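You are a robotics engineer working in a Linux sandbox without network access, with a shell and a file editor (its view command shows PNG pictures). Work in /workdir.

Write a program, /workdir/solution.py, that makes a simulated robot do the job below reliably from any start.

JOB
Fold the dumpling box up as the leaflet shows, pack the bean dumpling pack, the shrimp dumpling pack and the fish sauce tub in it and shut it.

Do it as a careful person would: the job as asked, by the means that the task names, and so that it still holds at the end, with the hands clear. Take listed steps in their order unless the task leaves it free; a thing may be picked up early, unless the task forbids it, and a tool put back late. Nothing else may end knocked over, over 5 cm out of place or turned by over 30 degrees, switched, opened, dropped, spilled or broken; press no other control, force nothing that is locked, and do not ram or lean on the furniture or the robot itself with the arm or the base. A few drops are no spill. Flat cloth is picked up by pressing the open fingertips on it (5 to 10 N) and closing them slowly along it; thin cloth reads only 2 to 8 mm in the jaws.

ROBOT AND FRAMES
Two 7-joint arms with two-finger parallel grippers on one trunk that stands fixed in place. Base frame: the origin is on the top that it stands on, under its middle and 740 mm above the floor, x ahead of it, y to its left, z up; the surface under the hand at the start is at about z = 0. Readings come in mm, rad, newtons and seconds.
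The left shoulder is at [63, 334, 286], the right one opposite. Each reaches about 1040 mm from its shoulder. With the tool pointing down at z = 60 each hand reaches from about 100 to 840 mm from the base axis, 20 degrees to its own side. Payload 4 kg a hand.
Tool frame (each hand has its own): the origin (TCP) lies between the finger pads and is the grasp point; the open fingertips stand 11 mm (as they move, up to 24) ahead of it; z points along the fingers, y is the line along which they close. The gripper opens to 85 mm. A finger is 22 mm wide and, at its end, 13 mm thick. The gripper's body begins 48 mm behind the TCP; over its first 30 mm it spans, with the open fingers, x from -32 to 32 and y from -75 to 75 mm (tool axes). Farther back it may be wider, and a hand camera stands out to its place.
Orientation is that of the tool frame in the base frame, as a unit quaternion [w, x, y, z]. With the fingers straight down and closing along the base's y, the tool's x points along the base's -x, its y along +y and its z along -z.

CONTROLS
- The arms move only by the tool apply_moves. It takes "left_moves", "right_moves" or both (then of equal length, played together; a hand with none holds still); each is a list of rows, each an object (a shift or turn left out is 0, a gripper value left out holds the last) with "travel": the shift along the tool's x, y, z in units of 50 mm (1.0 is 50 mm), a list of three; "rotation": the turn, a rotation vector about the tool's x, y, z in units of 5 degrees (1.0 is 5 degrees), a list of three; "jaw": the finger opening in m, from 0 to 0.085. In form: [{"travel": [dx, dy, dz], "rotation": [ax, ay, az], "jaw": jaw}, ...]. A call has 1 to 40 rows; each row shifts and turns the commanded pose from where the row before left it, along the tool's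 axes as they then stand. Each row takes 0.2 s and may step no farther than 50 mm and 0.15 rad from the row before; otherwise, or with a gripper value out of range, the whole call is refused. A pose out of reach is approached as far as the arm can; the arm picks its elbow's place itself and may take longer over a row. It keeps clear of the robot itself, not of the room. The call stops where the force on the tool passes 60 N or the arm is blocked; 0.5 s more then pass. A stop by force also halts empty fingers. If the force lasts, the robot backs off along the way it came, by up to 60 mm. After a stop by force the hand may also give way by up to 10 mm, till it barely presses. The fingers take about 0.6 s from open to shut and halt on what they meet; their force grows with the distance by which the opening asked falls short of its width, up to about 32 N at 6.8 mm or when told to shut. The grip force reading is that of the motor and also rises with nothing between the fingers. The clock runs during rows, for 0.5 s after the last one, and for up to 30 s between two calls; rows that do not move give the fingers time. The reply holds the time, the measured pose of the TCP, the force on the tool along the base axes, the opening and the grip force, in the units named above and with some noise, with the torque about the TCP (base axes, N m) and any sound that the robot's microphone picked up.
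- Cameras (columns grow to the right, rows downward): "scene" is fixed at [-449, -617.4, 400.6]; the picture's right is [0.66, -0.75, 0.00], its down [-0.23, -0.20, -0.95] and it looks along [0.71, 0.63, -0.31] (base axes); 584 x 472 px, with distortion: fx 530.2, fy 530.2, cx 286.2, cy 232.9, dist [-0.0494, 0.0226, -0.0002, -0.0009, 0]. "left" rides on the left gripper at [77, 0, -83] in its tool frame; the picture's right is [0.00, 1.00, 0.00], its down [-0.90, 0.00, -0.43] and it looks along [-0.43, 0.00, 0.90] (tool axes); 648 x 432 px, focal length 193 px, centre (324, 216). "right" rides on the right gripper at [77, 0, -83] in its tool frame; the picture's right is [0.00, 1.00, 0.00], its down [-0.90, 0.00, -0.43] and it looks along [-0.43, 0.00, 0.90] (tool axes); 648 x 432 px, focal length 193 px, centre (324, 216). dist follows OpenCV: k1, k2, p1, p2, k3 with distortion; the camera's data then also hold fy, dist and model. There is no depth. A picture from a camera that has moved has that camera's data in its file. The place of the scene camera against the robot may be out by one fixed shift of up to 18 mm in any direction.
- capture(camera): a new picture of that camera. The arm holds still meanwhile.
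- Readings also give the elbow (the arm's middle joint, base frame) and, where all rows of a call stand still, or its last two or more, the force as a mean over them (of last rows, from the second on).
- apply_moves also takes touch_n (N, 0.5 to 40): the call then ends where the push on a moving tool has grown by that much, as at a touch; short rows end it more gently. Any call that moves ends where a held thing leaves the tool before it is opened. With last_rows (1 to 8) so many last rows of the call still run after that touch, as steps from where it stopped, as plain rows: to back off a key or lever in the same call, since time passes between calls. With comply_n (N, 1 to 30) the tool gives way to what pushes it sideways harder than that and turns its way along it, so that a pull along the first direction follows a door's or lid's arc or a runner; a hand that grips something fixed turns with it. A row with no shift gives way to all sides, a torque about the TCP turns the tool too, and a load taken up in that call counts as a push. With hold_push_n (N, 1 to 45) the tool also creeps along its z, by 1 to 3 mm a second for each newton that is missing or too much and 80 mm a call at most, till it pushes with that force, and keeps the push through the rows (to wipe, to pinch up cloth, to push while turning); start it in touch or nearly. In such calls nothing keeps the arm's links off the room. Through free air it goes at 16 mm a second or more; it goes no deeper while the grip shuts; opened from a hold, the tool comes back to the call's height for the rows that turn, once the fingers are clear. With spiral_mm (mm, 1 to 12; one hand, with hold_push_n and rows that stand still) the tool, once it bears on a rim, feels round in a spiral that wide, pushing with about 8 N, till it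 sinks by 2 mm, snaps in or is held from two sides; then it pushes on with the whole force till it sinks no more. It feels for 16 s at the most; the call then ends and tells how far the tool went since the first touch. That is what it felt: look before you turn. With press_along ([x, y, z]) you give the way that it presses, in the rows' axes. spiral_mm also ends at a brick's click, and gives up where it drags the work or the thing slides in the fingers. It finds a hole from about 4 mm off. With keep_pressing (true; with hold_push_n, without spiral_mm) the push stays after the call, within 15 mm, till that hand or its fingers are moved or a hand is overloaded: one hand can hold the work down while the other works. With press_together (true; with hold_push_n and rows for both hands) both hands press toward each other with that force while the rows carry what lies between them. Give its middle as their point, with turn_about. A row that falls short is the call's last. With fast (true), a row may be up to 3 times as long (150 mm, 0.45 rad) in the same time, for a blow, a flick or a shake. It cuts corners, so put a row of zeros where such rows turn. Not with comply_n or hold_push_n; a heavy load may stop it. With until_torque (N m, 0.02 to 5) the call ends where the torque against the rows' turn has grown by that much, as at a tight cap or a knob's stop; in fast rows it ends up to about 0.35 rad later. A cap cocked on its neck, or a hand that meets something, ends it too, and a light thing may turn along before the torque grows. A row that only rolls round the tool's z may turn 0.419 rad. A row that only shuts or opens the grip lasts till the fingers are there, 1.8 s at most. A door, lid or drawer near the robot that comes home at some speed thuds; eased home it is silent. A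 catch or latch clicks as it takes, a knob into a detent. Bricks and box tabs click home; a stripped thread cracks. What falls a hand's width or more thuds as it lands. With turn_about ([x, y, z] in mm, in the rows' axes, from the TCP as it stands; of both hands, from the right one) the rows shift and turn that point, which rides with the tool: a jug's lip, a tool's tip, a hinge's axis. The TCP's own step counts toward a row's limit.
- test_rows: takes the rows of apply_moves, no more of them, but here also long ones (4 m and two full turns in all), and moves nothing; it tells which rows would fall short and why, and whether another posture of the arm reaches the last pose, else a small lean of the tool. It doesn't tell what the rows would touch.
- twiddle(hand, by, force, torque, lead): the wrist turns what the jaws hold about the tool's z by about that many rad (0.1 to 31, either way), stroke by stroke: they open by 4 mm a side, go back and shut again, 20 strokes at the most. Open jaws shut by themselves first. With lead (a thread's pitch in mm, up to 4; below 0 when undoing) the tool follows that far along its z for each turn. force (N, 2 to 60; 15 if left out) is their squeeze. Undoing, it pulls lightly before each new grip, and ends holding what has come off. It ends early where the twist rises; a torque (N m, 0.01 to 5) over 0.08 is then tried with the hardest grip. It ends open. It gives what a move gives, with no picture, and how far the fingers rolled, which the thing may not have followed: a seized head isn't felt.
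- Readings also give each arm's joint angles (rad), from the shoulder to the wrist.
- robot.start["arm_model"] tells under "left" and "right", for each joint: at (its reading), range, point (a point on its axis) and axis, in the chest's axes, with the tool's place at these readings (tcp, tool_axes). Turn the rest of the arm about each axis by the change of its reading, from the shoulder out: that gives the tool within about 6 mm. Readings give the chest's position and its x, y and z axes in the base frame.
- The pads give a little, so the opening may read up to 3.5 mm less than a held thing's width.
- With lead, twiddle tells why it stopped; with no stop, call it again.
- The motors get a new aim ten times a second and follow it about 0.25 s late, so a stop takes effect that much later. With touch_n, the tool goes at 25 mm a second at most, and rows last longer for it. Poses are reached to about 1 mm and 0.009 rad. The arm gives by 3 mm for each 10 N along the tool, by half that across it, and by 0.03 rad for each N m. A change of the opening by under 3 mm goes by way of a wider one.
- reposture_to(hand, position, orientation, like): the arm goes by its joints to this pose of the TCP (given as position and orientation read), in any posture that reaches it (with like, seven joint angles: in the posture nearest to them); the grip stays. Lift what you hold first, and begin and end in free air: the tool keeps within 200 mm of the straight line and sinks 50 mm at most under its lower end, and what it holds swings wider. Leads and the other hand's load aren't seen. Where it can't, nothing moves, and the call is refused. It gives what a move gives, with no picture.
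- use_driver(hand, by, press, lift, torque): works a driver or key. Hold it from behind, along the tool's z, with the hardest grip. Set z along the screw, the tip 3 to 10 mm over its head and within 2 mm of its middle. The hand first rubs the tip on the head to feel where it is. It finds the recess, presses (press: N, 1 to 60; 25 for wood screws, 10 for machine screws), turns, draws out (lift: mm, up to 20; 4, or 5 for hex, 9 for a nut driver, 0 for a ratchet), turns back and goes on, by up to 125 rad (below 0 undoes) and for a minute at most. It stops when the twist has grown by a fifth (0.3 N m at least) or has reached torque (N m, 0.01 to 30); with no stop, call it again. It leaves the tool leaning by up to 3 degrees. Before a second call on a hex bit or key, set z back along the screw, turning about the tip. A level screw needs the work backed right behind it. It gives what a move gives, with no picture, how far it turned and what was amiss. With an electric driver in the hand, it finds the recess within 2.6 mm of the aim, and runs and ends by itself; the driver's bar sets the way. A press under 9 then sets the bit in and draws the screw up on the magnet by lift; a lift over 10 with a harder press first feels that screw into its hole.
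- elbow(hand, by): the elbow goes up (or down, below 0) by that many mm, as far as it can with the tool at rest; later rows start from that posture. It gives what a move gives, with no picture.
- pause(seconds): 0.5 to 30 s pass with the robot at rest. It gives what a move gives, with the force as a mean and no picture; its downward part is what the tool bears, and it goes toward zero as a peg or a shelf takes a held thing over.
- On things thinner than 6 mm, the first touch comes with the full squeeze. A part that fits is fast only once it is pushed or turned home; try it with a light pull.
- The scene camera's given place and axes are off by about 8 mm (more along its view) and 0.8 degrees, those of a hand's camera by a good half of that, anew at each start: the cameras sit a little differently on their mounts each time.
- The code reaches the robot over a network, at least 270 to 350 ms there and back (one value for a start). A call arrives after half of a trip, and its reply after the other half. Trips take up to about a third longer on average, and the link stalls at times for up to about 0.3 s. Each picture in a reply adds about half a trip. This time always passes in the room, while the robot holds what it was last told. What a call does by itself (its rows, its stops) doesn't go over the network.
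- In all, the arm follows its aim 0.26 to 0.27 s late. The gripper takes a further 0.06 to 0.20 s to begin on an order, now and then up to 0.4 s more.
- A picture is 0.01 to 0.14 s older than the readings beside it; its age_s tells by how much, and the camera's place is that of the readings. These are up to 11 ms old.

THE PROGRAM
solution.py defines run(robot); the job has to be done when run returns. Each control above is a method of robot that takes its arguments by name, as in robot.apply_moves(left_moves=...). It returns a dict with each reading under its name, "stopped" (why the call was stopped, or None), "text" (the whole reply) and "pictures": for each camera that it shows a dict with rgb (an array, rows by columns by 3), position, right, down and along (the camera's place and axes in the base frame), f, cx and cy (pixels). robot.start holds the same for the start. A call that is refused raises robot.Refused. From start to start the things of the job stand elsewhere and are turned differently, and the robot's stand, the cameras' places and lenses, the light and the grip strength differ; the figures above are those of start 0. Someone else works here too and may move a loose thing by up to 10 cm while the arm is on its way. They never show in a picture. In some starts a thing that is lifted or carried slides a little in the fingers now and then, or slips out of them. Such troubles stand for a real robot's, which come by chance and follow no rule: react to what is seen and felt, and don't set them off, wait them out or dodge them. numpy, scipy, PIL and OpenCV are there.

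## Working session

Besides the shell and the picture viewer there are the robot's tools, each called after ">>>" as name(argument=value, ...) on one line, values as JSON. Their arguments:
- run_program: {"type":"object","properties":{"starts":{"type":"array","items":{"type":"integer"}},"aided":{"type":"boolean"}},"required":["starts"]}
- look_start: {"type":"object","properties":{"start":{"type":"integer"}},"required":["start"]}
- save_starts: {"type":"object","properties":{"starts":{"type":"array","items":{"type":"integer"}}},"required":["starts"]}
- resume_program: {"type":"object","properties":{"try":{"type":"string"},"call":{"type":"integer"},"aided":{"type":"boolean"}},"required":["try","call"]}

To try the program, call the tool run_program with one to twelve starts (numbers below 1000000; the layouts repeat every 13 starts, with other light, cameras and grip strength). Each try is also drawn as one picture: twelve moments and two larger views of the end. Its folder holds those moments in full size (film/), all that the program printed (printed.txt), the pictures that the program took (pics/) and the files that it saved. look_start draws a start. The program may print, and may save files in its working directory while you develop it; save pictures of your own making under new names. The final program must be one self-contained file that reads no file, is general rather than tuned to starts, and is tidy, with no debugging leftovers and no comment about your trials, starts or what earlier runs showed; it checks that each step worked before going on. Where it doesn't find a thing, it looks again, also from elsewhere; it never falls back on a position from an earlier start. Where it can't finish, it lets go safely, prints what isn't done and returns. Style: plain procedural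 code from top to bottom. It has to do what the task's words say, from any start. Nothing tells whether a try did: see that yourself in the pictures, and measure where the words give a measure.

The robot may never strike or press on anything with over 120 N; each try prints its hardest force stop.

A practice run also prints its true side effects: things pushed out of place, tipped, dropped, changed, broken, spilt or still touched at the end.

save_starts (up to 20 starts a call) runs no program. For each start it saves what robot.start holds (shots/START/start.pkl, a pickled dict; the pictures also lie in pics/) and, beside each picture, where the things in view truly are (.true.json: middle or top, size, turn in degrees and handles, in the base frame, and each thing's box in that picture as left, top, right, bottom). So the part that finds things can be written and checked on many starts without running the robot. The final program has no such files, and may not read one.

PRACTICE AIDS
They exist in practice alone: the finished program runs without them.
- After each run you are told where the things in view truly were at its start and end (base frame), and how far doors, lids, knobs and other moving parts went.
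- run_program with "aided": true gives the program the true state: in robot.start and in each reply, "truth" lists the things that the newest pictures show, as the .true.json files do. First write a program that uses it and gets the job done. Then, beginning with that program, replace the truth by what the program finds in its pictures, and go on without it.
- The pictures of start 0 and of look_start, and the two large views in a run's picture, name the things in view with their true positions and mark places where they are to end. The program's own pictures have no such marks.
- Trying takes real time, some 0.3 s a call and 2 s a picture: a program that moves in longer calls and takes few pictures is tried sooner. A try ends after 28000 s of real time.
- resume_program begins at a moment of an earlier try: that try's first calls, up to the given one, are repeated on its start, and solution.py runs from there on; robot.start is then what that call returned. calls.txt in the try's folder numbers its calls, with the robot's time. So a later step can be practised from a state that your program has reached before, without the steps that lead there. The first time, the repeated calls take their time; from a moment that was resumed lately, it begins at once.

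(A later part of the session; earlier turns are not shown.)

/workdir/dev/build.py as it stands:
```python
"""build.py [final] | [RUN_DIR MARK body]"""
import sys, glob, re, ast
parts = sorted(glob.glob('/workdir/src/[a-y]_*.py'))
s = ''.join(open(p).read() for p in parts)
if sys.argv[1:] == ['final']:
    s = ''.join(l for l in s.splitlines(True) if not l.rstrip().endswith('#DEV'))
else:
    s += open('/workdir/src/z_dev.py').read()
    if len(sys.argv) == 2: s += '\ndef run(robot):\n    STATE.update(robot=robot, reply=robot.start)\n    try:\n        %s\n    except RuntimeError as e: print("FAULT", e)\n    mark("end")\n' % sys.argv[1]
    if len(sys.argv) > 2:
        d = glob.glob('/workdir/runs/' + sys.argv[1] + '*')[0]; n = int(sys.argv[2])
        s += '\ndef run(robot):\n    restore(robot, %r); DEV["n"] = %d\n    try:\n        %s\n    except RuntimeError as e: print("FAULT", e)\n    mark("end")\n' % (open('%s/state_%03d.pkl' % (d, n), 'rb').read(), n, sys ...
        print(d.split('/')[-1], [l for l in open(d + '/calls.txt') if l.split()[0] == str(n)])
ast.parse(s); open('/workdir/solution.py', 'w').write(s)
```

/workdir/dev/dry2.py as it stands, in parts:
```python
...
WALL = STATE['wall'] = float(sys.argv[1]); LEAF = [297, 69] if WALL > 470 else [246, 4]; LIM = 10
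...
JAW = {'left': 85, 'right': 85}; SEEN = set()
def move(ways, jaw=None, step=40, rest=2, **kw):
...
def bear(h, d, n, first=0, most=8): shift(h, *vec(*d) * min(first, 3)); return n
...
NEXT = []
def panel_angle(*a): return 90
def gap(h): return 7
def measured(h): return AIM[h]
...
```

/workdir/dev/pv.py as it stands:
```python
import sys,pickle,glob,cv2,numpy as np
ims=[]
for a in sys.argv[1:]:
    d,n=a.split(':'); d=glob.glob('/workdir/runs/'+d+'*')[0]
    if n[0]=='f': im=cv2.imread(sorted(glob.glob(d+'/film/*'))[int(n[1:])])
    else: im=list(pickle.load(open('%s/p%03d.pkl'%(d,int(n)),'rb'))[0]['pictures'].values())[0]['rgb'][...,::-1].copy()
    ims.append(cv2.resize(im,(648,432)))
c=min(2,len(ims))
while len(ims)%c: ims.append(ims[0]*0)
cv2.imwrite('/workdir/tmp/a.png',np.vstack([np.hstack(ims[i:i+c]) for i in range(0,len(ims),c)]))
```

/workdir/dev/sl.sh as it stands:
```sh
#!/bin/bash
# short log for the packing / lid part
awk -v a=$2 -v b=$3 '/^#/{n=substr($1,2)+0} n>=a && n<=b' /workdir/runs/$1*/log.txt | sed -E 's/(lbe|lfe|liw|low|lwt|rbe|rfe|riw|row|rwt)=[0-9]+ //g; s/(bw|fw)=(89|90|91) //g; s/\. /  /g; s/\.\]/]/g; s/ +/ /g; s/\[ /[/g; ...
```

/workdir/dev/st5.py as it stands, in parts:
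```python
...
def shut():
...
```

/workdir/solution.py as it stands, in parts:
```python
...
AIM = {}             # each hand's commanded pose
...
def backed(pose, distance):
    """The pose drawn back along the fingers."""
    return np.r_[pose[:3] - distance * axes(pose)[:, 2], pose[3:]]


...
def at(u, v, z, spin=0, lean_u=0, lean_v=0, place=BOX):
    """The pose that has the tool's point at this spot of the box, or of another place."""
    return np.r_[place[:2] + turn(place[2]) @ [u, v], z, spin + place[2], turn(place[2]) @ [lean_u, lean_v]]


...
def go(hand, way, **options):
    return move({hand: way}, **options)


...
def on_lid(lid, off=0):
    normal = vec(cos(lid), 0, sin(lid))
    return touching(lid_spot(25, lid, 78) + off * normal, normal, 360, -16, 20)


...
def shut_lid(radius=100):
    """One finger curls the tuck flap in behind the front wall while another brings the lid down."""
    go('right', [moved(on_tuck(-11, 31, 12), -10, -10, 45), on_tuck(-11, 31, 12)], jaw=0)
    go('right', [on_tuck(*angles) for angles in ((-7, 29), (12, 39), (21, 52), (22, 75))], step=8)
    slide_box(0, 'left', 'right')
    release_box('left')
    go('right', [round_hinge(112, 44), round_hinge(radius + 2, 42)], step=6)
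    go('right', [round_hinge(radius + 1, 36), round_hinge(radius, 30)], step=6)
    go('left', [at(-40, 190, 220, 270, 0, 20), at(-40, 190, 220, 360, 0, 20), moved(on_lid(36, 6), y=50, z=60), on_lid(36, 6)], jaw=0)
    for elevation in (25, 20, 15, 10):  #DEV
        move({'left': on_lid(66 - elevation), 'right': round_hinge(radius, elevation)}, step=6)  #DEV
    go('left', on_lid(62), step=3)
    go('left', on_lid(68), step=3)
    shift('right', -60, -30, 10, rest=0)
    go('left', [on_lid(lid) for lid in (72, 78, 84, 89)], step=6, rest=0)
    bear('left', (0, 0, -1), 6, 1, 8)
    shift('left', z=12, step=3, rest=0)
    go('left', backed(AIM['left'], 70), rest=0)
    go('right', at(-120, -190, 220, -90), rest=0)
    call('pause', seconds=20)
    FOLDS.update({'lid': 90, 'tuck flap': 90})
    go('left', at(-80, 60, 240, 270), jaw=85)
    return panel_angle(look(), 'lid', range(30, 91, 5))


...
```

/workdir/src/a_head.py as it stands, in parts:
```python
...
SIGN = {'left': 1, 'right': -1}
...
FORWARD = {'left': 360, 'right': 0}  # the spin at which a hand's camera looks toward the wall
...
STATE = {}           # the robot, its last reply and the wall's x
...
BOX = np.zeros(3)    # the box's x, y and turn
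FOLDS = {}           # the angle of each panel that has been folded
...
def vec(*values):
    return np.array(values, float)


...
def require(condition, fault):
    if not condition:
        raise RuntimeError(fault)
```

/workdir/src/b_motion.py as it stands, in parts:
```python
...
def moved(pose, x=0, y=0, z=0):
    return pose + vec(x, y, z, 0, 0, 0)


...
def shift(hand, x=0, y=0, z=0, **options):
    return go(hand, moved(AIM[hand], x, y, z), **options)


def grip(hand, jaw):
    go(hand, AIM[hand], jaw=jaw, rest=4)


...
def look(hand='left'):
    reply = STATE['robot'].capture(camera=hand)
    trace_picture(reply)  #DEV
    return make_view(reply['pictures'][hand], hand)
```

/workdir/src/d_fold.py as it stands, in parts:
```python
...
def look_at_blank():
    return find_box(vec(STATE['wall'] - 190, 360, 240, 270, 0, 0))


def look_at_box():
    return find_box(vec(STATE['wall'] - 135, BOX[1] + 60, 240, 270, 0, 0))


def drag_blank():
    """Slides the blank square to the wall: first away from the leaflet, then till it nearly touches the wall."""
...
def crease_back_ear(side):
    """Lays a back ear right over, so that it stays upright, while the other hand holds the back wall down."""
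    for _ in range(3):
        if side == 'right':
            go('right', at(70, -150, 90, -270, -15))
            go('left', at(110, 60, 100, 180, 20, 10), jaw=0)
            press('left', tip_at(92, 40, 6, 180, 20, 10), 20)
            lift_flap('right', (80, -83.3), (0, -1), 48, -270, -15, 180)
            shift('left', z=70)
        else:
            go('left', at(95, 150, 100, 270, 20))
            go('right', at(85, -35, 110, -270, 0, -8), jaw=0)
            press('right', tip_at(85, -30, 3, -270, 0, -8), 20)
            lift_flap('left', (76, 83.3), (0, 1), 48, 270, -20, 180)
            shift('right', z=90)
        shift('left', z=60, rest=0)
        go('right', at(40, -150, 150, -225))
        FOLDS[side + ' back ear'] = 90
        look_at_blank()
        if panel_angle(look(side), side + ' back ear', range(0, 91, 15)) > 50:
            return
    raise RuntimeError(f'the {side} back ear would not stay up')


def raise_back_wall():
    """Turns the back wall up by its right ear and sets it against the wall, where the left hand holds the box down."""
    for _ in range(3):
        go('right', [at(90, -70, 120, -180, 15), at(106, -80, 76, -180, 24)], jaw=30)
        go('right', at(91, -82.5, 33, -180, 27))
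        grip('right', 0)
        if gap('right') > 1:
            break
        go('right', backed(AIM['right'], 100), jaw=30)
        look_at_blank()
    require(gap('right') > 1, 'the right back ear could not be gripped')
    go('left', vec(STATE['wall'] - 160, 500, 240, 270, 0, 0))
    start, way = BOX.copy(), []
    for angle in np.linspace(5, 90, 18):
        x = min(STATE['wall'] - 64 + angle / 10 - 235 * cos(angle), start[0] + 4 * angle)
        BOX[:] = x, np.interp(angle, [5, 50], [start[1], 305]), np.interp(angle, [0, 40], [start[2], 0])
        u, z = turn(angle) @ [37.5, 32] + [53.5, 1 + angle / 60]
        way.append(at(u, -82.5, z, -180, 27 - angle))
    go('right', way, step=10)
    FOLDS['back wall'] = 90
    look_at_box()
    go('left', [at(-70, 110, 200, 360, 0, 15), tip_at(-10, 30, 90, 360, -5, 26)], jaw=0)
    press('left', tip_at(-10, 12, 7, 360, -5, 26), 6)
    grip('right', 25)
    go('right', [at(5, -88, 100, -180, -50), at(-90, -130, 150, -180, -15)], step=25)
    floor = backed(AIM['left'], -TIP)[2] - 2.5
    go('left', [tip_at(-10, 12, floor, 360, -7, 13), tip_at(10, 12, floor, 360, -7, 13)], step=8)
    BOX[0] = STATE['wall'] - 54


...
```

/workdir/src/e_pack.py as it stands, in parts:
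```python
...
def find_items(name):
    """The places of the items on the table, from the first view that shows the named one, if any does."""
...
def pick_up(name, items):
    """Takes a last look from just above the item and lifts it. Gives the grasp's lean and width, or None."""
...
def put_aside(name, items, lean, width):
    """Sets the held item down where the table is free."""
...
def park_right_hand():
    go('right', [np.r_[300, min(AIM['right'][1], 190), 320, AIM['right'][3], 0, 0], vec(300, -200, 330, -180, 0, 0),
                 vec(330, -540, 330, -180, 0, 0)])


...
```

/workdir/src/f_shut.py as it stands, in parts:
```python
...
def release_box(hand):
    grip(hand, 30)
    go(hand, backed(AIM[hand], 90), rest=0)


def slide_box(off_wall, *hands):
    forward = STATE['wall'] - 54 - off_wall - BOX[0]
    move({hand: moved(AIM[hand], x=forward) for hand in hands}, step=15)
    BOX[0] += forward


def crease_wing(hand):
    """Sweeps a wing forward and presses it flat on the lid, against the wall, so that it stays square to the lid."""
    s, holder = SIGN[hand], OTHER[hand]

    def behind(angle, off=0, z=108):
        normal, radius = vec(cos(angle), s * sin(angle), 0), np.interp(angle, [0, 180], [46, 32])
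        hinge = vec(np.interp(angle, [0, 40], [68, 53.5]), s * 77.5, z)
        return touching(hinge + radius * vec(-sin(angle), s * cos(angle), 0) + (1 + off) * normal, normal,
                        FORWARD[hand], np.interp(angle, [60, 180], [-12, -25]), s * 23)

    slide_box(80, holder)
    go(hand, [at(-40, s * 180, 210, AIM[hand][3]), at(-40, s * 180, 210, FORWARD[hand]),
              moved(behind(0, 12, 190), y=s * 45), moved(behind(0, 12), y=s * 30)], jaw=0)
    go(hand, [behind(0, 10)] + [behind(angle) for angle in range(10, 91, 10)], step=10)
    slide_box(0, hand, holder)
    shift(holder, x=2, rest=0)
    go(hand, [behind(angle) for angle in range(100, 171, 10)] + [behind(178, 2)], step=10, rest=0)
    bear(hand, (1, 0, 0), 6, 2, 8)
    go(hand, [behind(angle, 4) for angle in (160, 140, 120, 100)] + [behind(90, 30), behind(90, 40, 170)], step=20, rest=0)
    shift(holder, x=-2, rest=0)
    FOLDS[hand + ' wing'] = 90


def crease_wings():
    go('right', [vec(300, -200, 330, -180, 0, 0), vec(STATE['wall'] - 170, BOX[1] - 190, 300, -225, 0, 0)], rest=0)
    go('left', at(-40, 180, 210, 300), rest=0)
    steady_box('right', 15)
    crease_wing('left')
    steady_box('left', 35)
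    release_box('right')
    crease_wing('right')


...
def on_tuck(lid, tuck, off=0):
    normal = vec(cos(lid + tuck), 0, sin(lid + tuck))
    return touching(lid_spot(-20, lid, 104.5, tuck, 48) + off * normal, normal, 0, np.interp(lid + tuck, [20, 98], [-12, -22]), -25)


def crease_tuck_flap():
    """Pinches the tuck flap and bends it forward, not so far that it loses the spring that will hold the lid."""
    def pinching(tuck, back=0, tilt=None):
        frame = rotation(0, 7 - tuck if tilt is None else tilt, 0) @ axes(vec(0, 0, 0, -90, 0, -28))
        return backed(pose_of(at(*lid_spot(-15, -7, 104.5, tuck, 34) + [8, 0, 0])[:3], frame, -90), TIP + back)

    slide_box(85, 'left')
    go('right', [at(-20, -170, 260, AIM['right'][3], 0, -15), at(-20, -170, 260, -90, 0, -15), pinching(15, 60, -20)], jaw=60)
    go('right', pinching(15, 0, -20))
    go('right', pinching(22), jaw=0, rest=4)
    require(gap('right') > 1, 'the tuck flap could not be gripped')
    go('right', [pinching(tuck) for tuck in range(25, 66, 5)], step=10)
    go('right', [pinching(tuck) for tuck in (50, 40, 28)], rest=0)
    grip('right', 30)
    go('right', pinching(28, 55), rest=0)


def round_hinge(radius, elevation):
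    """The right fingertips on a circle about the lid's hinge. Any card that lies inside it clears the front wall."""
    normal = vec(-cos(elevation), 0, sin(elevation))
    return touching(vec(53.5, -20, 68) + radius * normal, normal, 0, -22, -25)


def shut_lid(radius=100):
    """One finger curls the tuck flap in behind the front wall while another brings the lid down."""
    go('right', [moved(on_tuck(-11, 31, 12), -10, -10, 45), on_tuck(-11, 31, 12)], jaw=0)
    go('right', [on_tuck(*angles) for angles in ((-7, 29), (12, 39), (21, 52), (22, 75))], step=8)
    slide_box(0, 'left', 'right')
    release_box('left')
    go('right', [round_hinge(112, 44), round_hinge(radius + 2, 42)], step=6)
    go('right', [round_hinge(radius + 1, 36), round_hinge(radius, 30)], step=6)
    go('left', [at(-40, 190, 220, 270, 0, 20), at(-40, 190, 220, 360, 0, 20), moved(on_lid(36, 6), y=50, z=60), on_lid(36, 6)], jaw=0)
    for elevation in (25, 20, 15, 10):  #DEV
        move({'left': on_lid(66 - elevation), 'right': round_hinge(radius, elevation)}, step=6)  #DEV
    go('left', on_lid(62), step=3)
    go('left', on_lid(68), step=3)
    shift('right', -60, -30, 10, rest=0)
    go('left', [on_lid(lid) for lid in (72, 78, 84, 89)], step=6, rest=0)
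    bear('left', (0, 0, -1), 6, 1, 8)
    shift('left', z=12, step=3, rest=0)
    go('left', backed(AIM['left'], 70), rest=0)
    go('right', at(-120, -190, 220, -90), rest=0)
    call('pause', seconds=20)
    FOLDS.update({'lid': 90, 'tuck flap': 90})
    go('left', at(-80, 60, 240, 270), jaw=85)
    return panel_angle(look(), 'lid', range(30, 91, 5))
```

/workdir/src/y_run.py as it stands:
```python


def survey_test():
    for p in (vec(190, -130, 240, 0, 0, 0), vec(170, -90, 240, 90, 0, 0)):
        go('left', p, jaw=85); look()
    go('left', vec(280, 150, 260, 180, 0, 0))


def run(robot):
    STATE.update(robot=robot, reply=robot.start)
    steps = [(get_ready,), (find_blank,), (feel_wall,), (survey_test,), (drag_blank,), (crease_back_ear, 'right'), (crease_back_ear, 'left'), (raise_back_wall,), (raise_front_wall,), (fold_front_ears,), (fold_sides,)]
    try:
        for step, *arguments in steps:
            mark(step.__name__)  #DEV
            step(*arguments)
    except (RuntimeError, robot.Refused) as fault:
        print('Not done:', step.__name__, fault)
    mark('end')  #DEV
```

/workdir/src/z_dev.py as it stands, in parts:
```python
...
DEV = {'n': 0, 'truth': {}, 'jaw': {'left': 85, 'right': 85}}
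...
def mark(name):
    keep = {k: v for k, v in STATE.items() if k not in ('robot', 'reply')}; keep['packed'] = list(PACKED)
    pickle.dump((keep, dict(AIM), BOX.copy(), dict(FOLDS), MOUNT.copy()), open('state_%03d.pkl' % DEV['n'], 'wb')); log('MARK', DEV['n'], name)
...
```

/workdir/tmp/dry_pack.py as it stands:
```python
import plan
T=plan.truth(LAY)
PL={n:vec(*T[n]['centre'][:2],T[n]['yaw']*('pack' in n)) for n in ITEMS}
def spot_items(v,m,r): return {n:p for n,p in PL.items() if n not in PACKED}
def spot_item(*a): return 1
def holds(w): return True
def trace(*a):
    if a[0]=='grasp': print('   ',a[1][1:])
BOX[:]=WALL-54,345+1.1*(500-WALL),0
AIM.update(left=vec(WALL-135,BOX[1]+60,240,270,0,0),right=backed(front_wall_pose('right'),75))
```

>>> resume_program(try="047_start11", call=320, aided=true)

```text
start 11: the program ran to its end; ended at 883 s after 27 calls; force stops 0; side effects: none; picture: runs/048_start11/film.png
truly, at the start (base frame, mm): dumpling box middle [188.0, 205.0, 1.0], turned -79.0 degrees; bean dumpling pack middle [66.0, -217.0, 9.0], turned 157.0 degrees; dumpling box inside top [192.0, 206.0, 2.0], turned -79.0 degrees; shrimp dumpling pack middle [113.0, -58.0, 9.0], turned 48.0 degrees; fish sauce tub middle [206.0, -122.0, 9.0], turned 9.0 degrees; leaflet middle [394.0, -143.0, 133.0], turned -91.0 degrees; dumpling box right inner wall middle [225.0, 16.0, 1.0], turned to 0.0 degrees (shut 90.0, open 0.0); dumpling box right back ear middle [293.0, 116.0, 1.0], turned to 0.0 degrees (shut 90.0, open 0.0); dumpling box right lid wing middle [379.0, 137.0, 1.0], turned to 0.0 degrees (shut 90.0, open 0.0); dumpling box right wall top middle [218.0, 51.0, 1.0], turned to 0.0 degrees (shut 90.0, open 0.0);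 dumpling box right outer wall middle [211.0, 87.0, 1.0], turned to -0.0 degrees (shut 90.0, open 0.0); dumpling box tuck flap middle [441.0, 253.0, 1.0], turned to -0.0 degrees (shut 90.0, open 0.0); dumpling box left lid wing middle [340.0, 339.0, 1.0], turned to 0.0 degrees (shut 90.0, open 0.0); dumpling box lid middle [359.0, 238.0, 1.0], turned to -0.0 degrees (shut 90.0, open 0.0); dumpling box left back ear middle [252.0, 326.0, 1.0], turned to 0.0 degrees (shut 90.0, open 0.0); dumpling box back wall middle [274.0, 221.0, 1.0], turned to -0.0 degrees (shut 90.0, open 0.0)
truly, at the end (base frame, mm): dumpling box middle [442.0, 344.0, 1.0], turned -88.0 degrees; dumpling box inside top [446.0, 344.0, 2.0], turned -88.0 degrees; dumpling box left wall top middle [439.0, 427.0, 69.0], turned to 87.0 degrees (shut 90.0, open 0.0); dumpling box lid middle [444.0, 344.0, 67.0], turned to 93.2 degrees (shut 90.0, open 0.0); dumpling box left lid wing middle [442.0, 417.0, 42.0], turned to 99.2 degrees (shut 90.0, open 0.0); dumpling box right wall top middle [444.0, 260.0, 69.0], turned to 87.2 degrees (shut 90.0, open 0.0); dumpling box left inner wall middle [439.0, 425.0, 36.0], turned to 92.3 degrees (shut 90.0, open 0.0); dumpling box front wall middle [389.0, 342.0, 35.0], turned to 90.6 degrees (shut 90.0, open 0.0); dumpling box left outer wall middle [439.0, 430.0, 35.0], turned to 89.6 degrees (shut 90.0, open 0.0); dumpling box tuck flap middle [391.0, 342.0, 34.0], turned to 86.3 degrees (shut 90.0, open 0.0); dumpling box right outer wall middle [444.0, 258.0, 35.0], turned to 89.6 degrees (shut 90.0, open 0.0); dumpling box right inner wall middle [444.0, 263.0, 36.0], turned to 92.2 degrees (shut 90.0, open 0.0); dumpling box right lid wing middle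 [447.0, 271.0, 42.0], turned to 101.1 degrees (shut 90.0, open 0.0); dumpling box back wall middle [496.0, 345.0, 35.0], turned to 89.1 degrees (shut 90.0, open 0.0); leaflet middle [394.0, -143.0, 133.0], turned -91.0 degrees
truly, parts that move: dumpling box right inner wall turns from 90 (shut) to 0 (open) degrees: 0 at the start, 0 to 92.2 on the way, 92.2 at the end; dumpling box right back ear turns from 90 (shut) to 0 (open) degrees: 0 at the start, 0 to 0 on the way, 0 at the end; dumpling box right lid wing turns from 90 (shut) to 0 (open) degrees: 0 at the start, 0 to 172 on the way, 101.1 at the end; dumpling box right wall top turns from 90 (shut) to 0 (open) degrees: 0 at the start, 0 to 87.4 on the way, 87.2 at the end; dumpling box right outer wall turns from 90 (shut) to 0 (open) degrees: -0 at the start, -0 to 89.6 on the way, 89.6 at the end; dumpling box tuck flap turns from 90 (shut) to 0 (open) degrees: -0 at the start, -0 to 112 on the way, 86.3 at the end; dumpling box left lid wing turns from 90 (shut) to 0 (open) degrees: 0 at the start, 0 to 172 on the way, 99.2 at the end; dumpling box lid turns from 90 (shut) to 0 (open) degrees: -0 at the start, -7.1 to 93.2 on the way, 93.2 at the end
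85
```

```bash
cd /workdir; dev/sl.sh 048 320 350 | sed -E 's/(llw|rlw)=(99|100|101) //g'; python3 dev/pv.py 048:347 048:f11
```

```text
#321 t804 shut_lid bw=83 tf=28 B[361 343 1] y0 t0 | r [75 -29 247] e[-0.9 1.1 1.5] F[-0 -0.1 -0.6] g0.1 
#322 t809 shut_lid bw=84 l=32 tf=68 B[361 343 1] y0 t0 | r [-42.7 -31.7 188] e[0.3 -1.8 -0.2] F[-0.5 -0.2 1] g0.1 
#323 slide_box l=22 tf=75 B[444 344 1] y0 t0 | l [30.6 60.6 71.9] e[-0.4 -0.9 0.4] F[-3.8 1.1 3.6] g2.0 | r [43.1 -32.2 187.7] e[1 -2 -0.4] F[-0.7 -0.2 1.2] g0.1 
#324 grip llw=102 l=22 tf=75 B[444 344 1] y0 t0 | l [-54.4 60.2 71.8] e[-0.4 -0.9 0.3] F[-0.3 -0 0.2] g30.0 
#325 release_box l=22 tf=76 B[444 344 1] y0 t0 | l [-53.1 113.6 148.5] e[1.1 1.2 3.2] F[0.4 0.3 0] g30.0 
#326 t818 shut_lid l=24 tf=103 B[444 344 1] y0 t0 | r [-37 -30.5 163] e[0.9 -0.6 0.5] F[-0.6 -0.7 1.6] g0.1 
#327 t821 shut_lid l=36 tf=107 B[444 344 1] y0 t0 | r [-50.9 -29.7 143.5] e[-0.1 0.2 0.2] F[-1.2 0.8 1.8] g0.1 
#328 t826 shut_lid l=36 tf=107 B[444 344 1] y0 t0 | l [19 32.8 164.1] e[2.2 -0.3 -0] F[0 -0.3 -0.5] g0.0 
#329 t828 shut_lid l=40 tf=109 B[444 344 1] y0 t0 | l [7.5 33.3 157.8] e[1.6 0.2 0.5] F[0.5 0.6 0.8] g0.0 | r [-55.8 -28.3 133.8] e[-0.1 1.6 -1.1] F[-0.8 -0.1 0.4] g0.1 
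#330 t830 shut_lid l=45 tf=108 B[444 344 1] y0 t0 | l [1.1 33.2 153.5] e[1 0.1 0.2] F[0.5 -0.3 0] g0.0 | r [-59.6 -30.5 126.3] e[-0.1 -0.6 0.3] F[-1.3 0.4 0.5] g0.1 
#331 t832 shut_lid l=51 tf=108 B[444 344 1] y0 t0 | l [-5.9 33.3 148.3] e[-0.4 0.2 -0.5] F[0.4 -0.1 0.6] g0.0 | r [-63.1 -30.2 116.5] e[-0.5 -0.4 -0.4] F[-1 -0.5 0.4] g0.1 
#332 t834 shut_lid l=56 tf=110 B[443 344 1] y1 t0 | l [-11.2 33.5 144.1] e[-0.6 0.4 0.3] F[0.9 -0 0.4] g0.0 | r [-64.4 -31.1 108] e[0.4 -1.2 0.6] F[-1 0.5 0.6] g0.1 
#333 t836 shut_lid l=61 tf=110 B[443 344 1] y1 t0 | l [-16.2 33.7 137.1] e[-0 0.6 0.1] F[0.9 -1.4 1.7] g0.0 
#334 t838 shut_lid l=67 tf=112 B[442 344 1] y1 t0 | l [-21.1 33.5 130.1] e[-0.1 0.4 0.5] F[2.6 0 2.1] g0.0 
#335 t839 shut_lid l=67 tf=105 B[442 344 1] y2 t0 | r [-123 -60.9 117.7] e[1.5 -0.2 0.1] F[-0.4 0.6 0.1] g0.1 
#336 t842 shut_lid l=89 tf=90 B[442 344 1] y2 t0 | l [-32 33.2 99.2] e[-1.2 0.1 -0.3] F[0.4 0.4 0.7] g0.0 
#337 bear l=90 tf=90 B[442 344 1] y2 t0 | l [-31.2 33.1 98.4] e[-0.4 0 -0.1] F[0.1 -0.1 0.5] g0.0 
#338 bear l=91 tf=88 B[442 344 1] y2 t0 | l [-31.1 33.3 96.2] e[-0.1 0.2 0.3] F[0.4 0.4 0.3] g0.0 
#339 bear l=93 tf=86 B[442 344 1] y2 t0 | l [-31.1 33.2 93.4] e[-0.1 0 -0] F[0.5 -0.3 1.2] g0.0 
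#340 bear l=93 tf=86 B[442 344 1] y2 t0 | l [-31.2 33.5 92.9] e[-0.1 0.3 1.1] F[1.6 -0.3 3.5] g0.0 
#341 bear l=93 tf=86 B[442 344 1] y2 t0 | l [-31.3 33.5 92.9] e[-0.2 0.3 1.3] F[1.3 -0.4 3.6] g0.0 
#342 t852 shut_lid l=93 tf=86 B[442 344 1] y2 t0 | l [-31.7 33.7 103.7] e[-0.6 0.5 0.1] F[-0.3 0.4 0.6] g0.0 
#343 t854 shut_lid l=93 tf=86 B[442 344 1] y2 t0 | l [-49 57.2 167.5] e[0.9 0.4 0.8] F[0.7 -0.5 0.3] g0.0 
#344 t857 shut_lid l=93 tf=86 B[442 344 1] y2 t0 | r [-118.1 -189.8 218.6] e[1.9 0.2 -1.4] F[-0.4 -0.5 0] g0.1 
#345 t878 shut_lid l=93 tf=86 B[442 344 1] y2 t0 
#346 t882 shut_lid l=93 tf=86 B[442 344 1] y2 t0 | l [-81 61.6 240.7] e[-1 1.6 0.7] F[-0.3 0.1 0.3] g84.7 
#347 PIC shut_lid
 >> angle lid 85 [-1553 -1403 -1221 -1085 -1004 -913 -781 -616 -425 -222 -10 0 -18]
MARK 347 end
```

View /workdir/tmp/a.png

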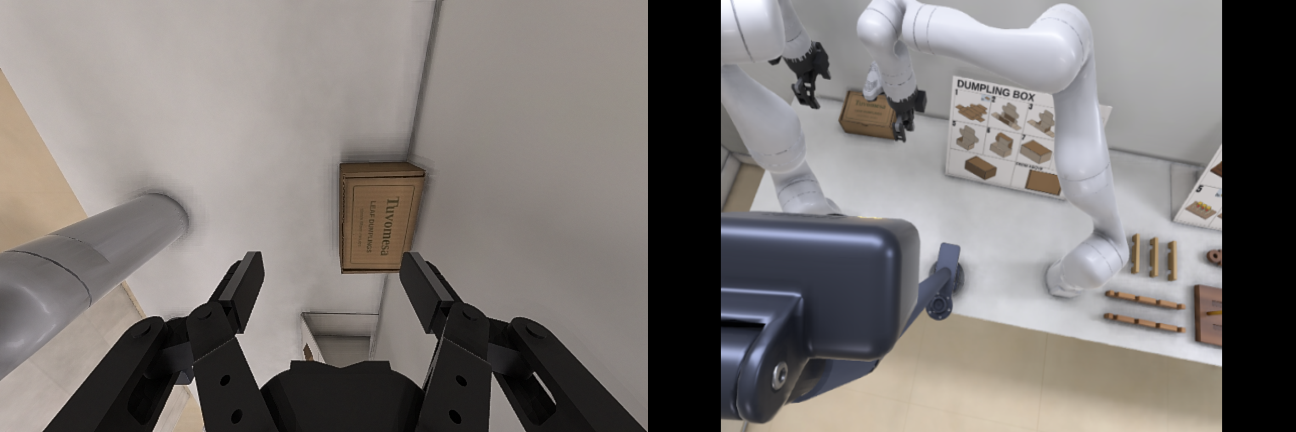

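```bash
cd /workdir; python3 dev/build.py 047 320 "print(shut_lid(93))"; python3 - <<'E'
s=open('/workdir/solution.py').read()
a=s.index("    go('left', [on_lid(lid) for lid in (72, 78, 84, 89)]"); b=s.index("    go('right', at(-120, -190, 220, -90), rest=0)")
s=s[:a]+'''    for lid in (74, 80, 86, 91):
        go('left', [on_lid(lid - 4), on_lid(lid)], step=6)
        go('left', on_lid(lid - 8, 6), step=4, rest=6)
    go('left', backed(AIM['left'], 70), rest=0)
'''+s[b:]
open('/workdir/solution.py','w').write(s)
E
```

```text
047_start11 ['320 801.5 s apply_moves\n']
```

>>> resume_program(try="047_start11", call=320, aided=true)

```text
start 11: the program ran to its end; ended at 892 s after 28 calls; force stops 0; side effects: none; picture: runs/049_start11/film.png
truly, at the start (base frame, mm): dumpling box middle [188.0, 205.0, 1.0], turned -79.0 degrees; bean dumpling pack middle [66.0, -217.0, 9.0], turned 157.0 degrees; dumpling box inside top [192.0, 206.0, 2.0], turned -79.0 degrees; shrimp dumpling pack middle [113.0, -58.0, 9.0], turned 48.0 degrees; fish sauce tub middle [206.0, -122.0, 9.0], turned 9.0 degrees; leaflet middle [394.0, -143.0, 133.0], turned -91.0 degrees; dumpling box right inner wall middle [225.0, 16.0, 1.0], turned to 0.0 degrees (shut 90.0, open 0.0); dumpling box right back ear middle [293.0, 116.0, 1.0], turned to 0.0 degrees (shut 90.0, open 0.0); dumpling box right lid wing middle [379.0, 137.0, 1.0], turned to 0.0 degrees (shut 90.0, open 0.0); dumpling box right wall top middle [218.0, 51.0, 1.0], turned to 0.0 degrees (shut 90.0, open 0.0); dumpling box right outer wall middle [211.0, 87.0, 1.0], turned to -0.0 degrees (shut 90.0, open 0.0); dumpling box tuck flap middle [441.0, 253.0, 1.0], turned to -0.0 degrees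 (shut 90.0, open 0.0); dumpling box left lid wing middle [340.0, 339.0, 1.0], turned to 0.0 degrees (shut 90.0, open 0.0); dumpling box lid middle [359.0, 238.0, 1.0], turned to -0.0 degrees (shut 90.0, open 0.0); dumpling box left back ear middle [252.0, 326.0, 1.0], turned to 0.0 degrees (shut 90.0, open 0.0); dumpling box back wall middle [274.0, 221.0, 1.0], turned to -0.0 degrees (shut 90.0, open 0.0)
truly, at the end (base frame, mm): dumpling box middle [443.0, 344.0, 1.0], turned -89.0 degrees; dumpling box left wall top middle [442.0, 428.0, 69.0], turned to 87.0 degrees (shut 90.0, open 0.0); dumpling box lid middle [446.0, 344.0, 69.0], turned to 92.0 degrees (shut 90.0, open 0.0); dumpling box left lid wing middle [444.0, 417.0, 43.0], turned to 99.2 degrees (shut 90.0, open 0.0); dumpling box tuck flap middle [392.0, 344.0, 37.0], turned to 87.5 degrees (shut 90.0, open 0.0); dumpling box right wall top middle [443.0, 260.0, 69.0], turned to 87.2 degrees (shut 90.0, open 0.0); dumpling box front wall middle [389.0, 343.0, 35.0], turned to 90.6 degrees (shut 90.0, open 0.0); dumpling box left inner wall middle [442.0, 425.0, 36.0], turned to 92.3 degrees (shut 90.0, open 0.0); dumpling box left outer wall middle [442.0, 430.0, 35.0], turned to 89.6 degrees (shut 90.0, open 0.0); dumpling box right outer wall middle [444.0, 258.0, 35.0], turned to 89.6 degrees (shut 90.0, open 0.0); dumpling box right lid wing middle [446.0, 272.0, 44.0], turned to 101.1 degrees (shut 90.0, open 0.0); dumpling box right inner wall middle [443.0, 263.0, 36.0], turned to 92.2 degrees (shut 90.0, open 0.0); dumpling box back wall middle [497.0, 345.0, 35.0], turned to 88.4 degrees (shut 90.0, open 0.0); leaflet middle [394.0, -143.0, 133.0], turned -91.0 degrees
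truly, parts that move: dumpling box right inner wall turns from 90 (shut) to 0 (open) degrees: 0 at the start, 0 to 92.2 on the way, 92.2 at the end; dumpling box right back ear turns from 90 (shut) to 0 (open) degrees: 0 at the start, 0 to 89.5 on the way, 89.5 at the end; dumpling box right lid wing turns from 90 (shut) to 0 (open) degrees: 0 at the start, 0 to 101.3 on the way, 101.1 at the end; dumpling box right wall top turns from 90 (shut) to 0 (open) degrees: 0 at the start, 0 to 87.2 on the way, 87.2 at the end; dumpling box right outer wall turns from 90 (shut) to 0 (open) degrees: -0 at the start, -0 to 89.6 on the way, 89.6 at the end; dumpling box tuck flap turns from 90 (shut) to 0 (open) degrees: -0 at the start, -0 to 113.1 on the way, 87.5 at the end; dumpling box left lid wing turns from 90 (shut) to 0 (open) degrees: 0 at the start, 0 to 101.8 on the way, 99.2 at the end; dumpling box lid turns from 90 (shut) to 0 (open) degrees: -0 at the start, -0.3 to 92 on the way, 92 at the end
85
```

```bash
cd /workdir; dev/sl.sh 049 326 350 | sed -E 's/(llw|rlw)=(99|100|101) //g' | cut -c1-150
```

```text
#326 t819 shut_lid l=25 tf=113 B[444 344 1] y0 t0 | r [-32.7 -30.2 158.4] e[-0 -0.3 0.6] F[-1.5 -0.8 2.6] g0.1 
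#327 t821 shut_lid l=38 tf=113 B[444 344 1] y0 t0 | r [-47.1 -29.7 140.7] e[-2.4 0.2 0.9] F[-3.3 0.1 3.3] g0.1 
#328 t827 shut_lid bw=88 l=38 tf=113 B[444 344 1] y0 t0 | l [19.1 32.3 164.3] e[2.3 -0.8 0.2] F[0.1 -0.3 -0.5] g0.0 
#329 t829 shut_lid l=44 tf=113 B[444 344 1] y0 t0 | l [7.5 33.6 158] e[1.6 0.5 0.7] F[-0.3 0.1 0.1] g0.0 | r [-52 -29 131.8] e[-2.8 0.9 -0.1] F[-4 -2.
#330 t830 shut_lid l=49 tf=113 B[444 344 1] y0 t0 | l [1.1 33.6 152.8] e[1 0.5 -0.5] F[-0.3 0.1 -0.4] g0.0 | r [-55.4 -29.2 124.5] e[-2.5 0.7 0.9] F[-
#331 t832 shut_lid l=55 tf=113 B[444 344 1] y0 t0 | l [-5.3 33.5 147.9] e[0.2 0.4 -0.9] F[-0.2 -0.2 0.1] g0.0 | r [-59.1 -29.8 114.4] e[-3.2 0.1 -0.6]
#332 t834 shut_lid l=60 tf=113 B[444 344 1] y0 t0 | l [-10.5 33.4 144.4] e[0.1 0.3 0.6] F[0.1 0 -0.1] g0.0 | r [-60.9 -29.9 106.7] e[-3 -0 0.5] F[-3.2
#333 t836 shut_lid l=62 tf=113 B[444 344 1] y0 t0 | l [-16.2 33.6 137.5] e[-0 0.5 0.5] F[2.2 -1.6 2.2] g0.0 
#334 t838 shut_lid l=67 tf=113 B[444 344 1] y0 t0 | l [-19.7 33.5 131.2] e[1.3 0.4 1.6] F[4 -0.5 3] g0.0 
#335 t839 shut_lid bw=88 l=68 tf=104 B[443 344 1] y0 t0 | r [-116.4 -62 115.9] e[1.4 -1.8 -0.3] F[0.8 -1 0.3] g0.1 
#336 t841 shut_lid bw=88 l=75 tf=101 B[443 344 1] y1 t0 | l [-26 33.2 121] e[-1 0.2 -0.5] F[0.5 -0.4 0.6] g0.0 
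#337 t844 shut_lid bw=88 l=75 tf=101 B[443 344 1] y1 t0 | l [-15.9 33.7 137] e[1.1 0.6 -0.6] F[-0.1 -0 0] g0.0 
#338 t847 shut_lid bw=88 l=80 tf=98 B[443 344 1] y1 t0 | l [-28.4 32.5 113.9] e[-0.3 -0.6 0.9] F[0.3 -0.1 1] g0.0 
#339 t850 shut_lid bw=88 l=80 tf=98 B[443 344 1] y1 t0 | l [-22.5 32.3 129.8] e[-0.6 -0.8 -0.2] F[0.1 -0.1 0.3] g0.0 
#340 t853 shut_lid bw=88 l=87 tf=93 B[443 344 1] y1 t0 | l [-31 33.6 104.6] e[-0.8 0.5 0.5] F[0.3 0.5 0.1] g0.0 
#341 t856 shut_lid bw=88 l=87 tf=93 B[443 344 1] y1 t0 | l [-26.9 33.4 120.9] e[-1 0.3 -0.9] F[-0.1 0.1 -0.1] g0.0 
#342 t858 shut_lid bw=88 l=92 tf=88 B[443 344 1] y1 t0 | l [-31.5 32.4 96.3] e[-0.4 -0.7 -0.2] F[0.1 -0.1 0.1] g0.0 
#343 t862 shut_lid bw=88 l=92 tf=88 B[443 344 1] y1 t0 | l [-28.1 33.3 114.7] e[0.4 0.2 0.2] F[-0 0.2 -0.3] g0.0 
#344 t863 shut_lid l=92 tf=88 B[443 344 1] y1 t0 | l [-46.9 56.9 177.4] e[0.3 0.1 -0.3] F[0.4 -0.6 0.8] g0.0 
#345 t866 shut_lid bw=88 l=92 tf=88 B[443 344 1] y1 t0 | r [-119.2 -189.6 221] e[0.8 0.4 1] F[0 0.3 -0.3] g0.1 
#346 t887 shut_lid bw=88 l=92 tf=88 B[443 344 1] y1 t0 
#347 t891 shut_lid l=92 tf=88 B[443 344 1] y1 t0 | l [-80.2 60.8 240.5] e[-0.2 0.8 0.5] F[-0.2 0.4 0.1] g84.8 
#348 PIC shut_lid
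 >> angle lid 85 [-1571 -1421 -1249 -1042 -983 -911 -786 -625 -440 -237 -52 0 -40]
MARK 348 end
```

```bash
cd /workdir; python3 - <<'E'
p='src/f_shut.py'; s=open(p).read()
a=s.index("def shut_lid")
s=s[:a]+'''def shut_lid():
    """One finger curls the tuck flap in behind the front wall while another brings the lid down."""
    go('right', [moved(on_tuck(-11, 31, 12), -10, -10, 45), on_tuck(-11, 31, 12)], jaw=0)
    go('right', [on_tuck(*angles) for angles in ((-7, 29), (12, 39), (21, 52), (22, 75))], step=8)
    slide_box(0, 'left', 'right')
    release_box('left')
    go('right', [round_hinge(112, 44), round_hinge(100, 42), round_hinge(98, 36), round_hinge(97, 30)], step=6)
    go('left', [at(-40, 190, 220, spin, 0, 20) for spin in (270, 360)] + [moved(on_lid(36, 6), y=50, z=60), on_lid(36, 6)], jaw=0)
    elevations = (25, 20, 15, 11)
    move({'left': [on_lid(66 - elevation) for elevation in elevations],
          'right': [round_hinge(97, elevation) for elevation in elevations]}, step=5)
    go('left', on_lid(68), step=3)
    shift('right', -60, -30, 10, rest=0)
    go('left', [on_lid(lid) for lid in (72, 78, 84, 88, 91)], step=4)
    go('left', on_lid(85, 8), step=5, rest=0)
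    go('left', backed(AIM['left'], 70), rest=0)
    go('right', at(-150, -190, 240, -45), rest=0)
    FOLDS.update({'lid': 90, 'tuck flap': 90})
    require(panel_angle(look_at_box(), 'lid', range(30, 91, 5)) >= 80, 'the lid did not stay shut')
'''
a=s.index("    slide_box(80, holder)"); b=s.index("def crease_wings")
s=s[:a]+'''    beside = at(-60, s * 150, 210, FORWARD[hand])
    go(hand, [at(-60, s * 180, 210, AIM[hand][3]), beside], rest=0)
    FOLDS[hand + ' wing'] = 100
    for _ in range(3):
        slide_box(80, holder)
        go(hand, [moved(behind(0, 12, 190), y=s * 40), moved(behind(0, 12), y=s * 30)], jaw=0)
        go(hand, [behind(0, 10)] + [behind(angle) for angle in range(10, 91, 10)], step=10)
        slide_box(-1, hand, holder)
        go(hand, [behind(angle) for angle in range(100, 171, 10)] + [behind(178, 2)], step=10, rest=0)
        bear(hand, (1, 0, 0), 6, 2, 8)
        go(hand, [behind(angle, 4) for angle in (160, 140, 120, 100)] + [behind(90, 30), behind(90, 40, 170)], step=20, rest=0)
        slide_box(0, holder)
        go(hand, beside, jaw=85)
        if panel_angle(look(hand), hand + ' wing', range(0, 101, 20)) > 50:
            return
    raise RuntimeError(f'the {hand} wing would not stay folded')


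'''+s[b:]
s=s.replace('''    go('right', [at(-20, -170, 260, AIM['right'][3], 0, -15), at(-20, -170, 260, -90, 0, -15), pinching(15, 60, -20)], jaw=60)
    go('right', pinching(15, 0, -20))
    go('right', pinching(22), jaw=0, rest=4)
    require(gap('right') > 1, 'the tuck flap could not be gripped')
''','''    go('right', [at(-20, -170, 260, spin, 0, -15) for spin in (AIM['right'][3], -90)], rest=0)
    for jaw in (60, 85):
        go('right', pinching(15, 60, -20), jaw=jaw)
        go('right', pinching(15, 0, -20))
        go('right', pinching(22), jaw=0, rest=4)
        if gap('right') > 1:
            break
    require(gap('right') > 1, 'the tuck flap could not be gripped')
''')
open(p,'w').write(s)
p='src/d_fold.py'; s=open(p).read()
s=s.replace('''        FOLDS[side + ' back ear'] = 90
        look_at_blank()
        if panel_angle(look(side), side + ' back ear', range(0, 91, 15)) > 50:
            return
''','''        FOLDS[side + ' back ear'] = 90
        view = look_at_blank()
        if panel_angle(view if side == 'left' else look(side), side + ' back ear', range(0, 91, 15)) > 50:
            return
        drag_blank()
''')
open(p,'w').write(s)
open('src/y_run.py','w').write('''

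# ---------------------------------------------------------------- the job

def withdraw():
    """Lowers an item that is still held, opens the jaws and draws both hands back."""
    for hand in SIGN:
        try:
            AIM[hand] = measured(hand)
            if gap(hand) > 35 and STATE['reply'][hand + '_grasp_force'] > 15:
                shift(hand, z=20 - AIM[hand][2], step=5, touch_n=3)
            grip(hand, min(gap(hand) + 20, 85))
            go(hand, moved(backed(AIM[hand], 50), z=40), step=10, touch_n=10)
        except (RuntimeError, STATE['robot'].Refused):
            print(f'The {hand} hand could not be drawn back.')


def run(robot):
    STATE.update(robot=robot, reply=robot.start)
    plan = [('find the blank and bring it to the wall', [get_ready, find_blank, feel_wall, clear_blank, drag_blank]),
            ('raise the back and front walls', [crease_back_ears, raise_back_wall, raise_front_wall, fold_front_ears]),
            ('lock the side walls', [fold_sides]),
            ('pack the three items', [pack_items]),
            ('shut the lid', [crease_wings, crease_tuck_flap, shut_lid])]
    for number, (_, steps) in enumerate(plan):
        try:
            for step in steps:
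                mark(step.__name__)  #DEV
                step()
        except (RuntimeError, robot.Refused) as fault:
            print(f'Stopped: {fault}. Not done:', '; '.join(name for name, _ in plan[number:]))
            mark('fault')  #DEV
            withdraw()
            return
    print('The box is folded, packed and shut.')
''')
p='src/d_fold.py'; s=open(p).read()
s=s.replace('''def raise_back_wall():''','''def crease_back_ears():
    crease_back_ear('right')
    crease_back_ear('left')


def raise_back_wall():''')
open(p,'w').write(s)
E
for w in 500 450; do python3 dev/dry2.py $w "LAY=2; exec(open('tmp/dry_pack.py').read()); call=nop; park_right_hand(); look_at_box(); crease_wings(); crease_tuck_flap(); shut_lid()" | uniq | grep -v "wall': [0-9]"; done
cat > tmp/dry_clear.py <<'E'
exec(open('tmp/dry_pack.py').read())
BOX[:]=93,164,-18; AIM.update(left=vec(330,190,230,0,-10,0),right=vec(270,-330,320,-180,0,0)); JAW['left']=85
go('left', vec(250,150,240,180,0,0)); park_right_hand(); it=find_items('fish sauce tub'); g=pick_up('fish sauce tub',it); put_aside('fish sauce tub',it,*g); print(AIM); go('left', vec(250,150,240,180,0,0))
NEXT+=[(93,164,-18),(WALL-302,275,0)]; drag_blank()
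E
python3 dev/dry2.py 500 "LAY=3; exec(open('tmp/dry_clear.py').read())" | uniq; python3 dev/build.py; nproc; free -g | head -2
```

```text
    (np.float64(38.93141936595639), array([213.,  64.,  26., -15.,  -7.,   2.]), 7, 44)
{'left': array([180., -90., 200.,   0.,   0.,   0.]), 'right': array([ 330., -540.,  330., -180.,    0.,    0.])}
2
               total        used        free      shared  buff/cache   available
Mem:               3           0           3           0           0           3
```

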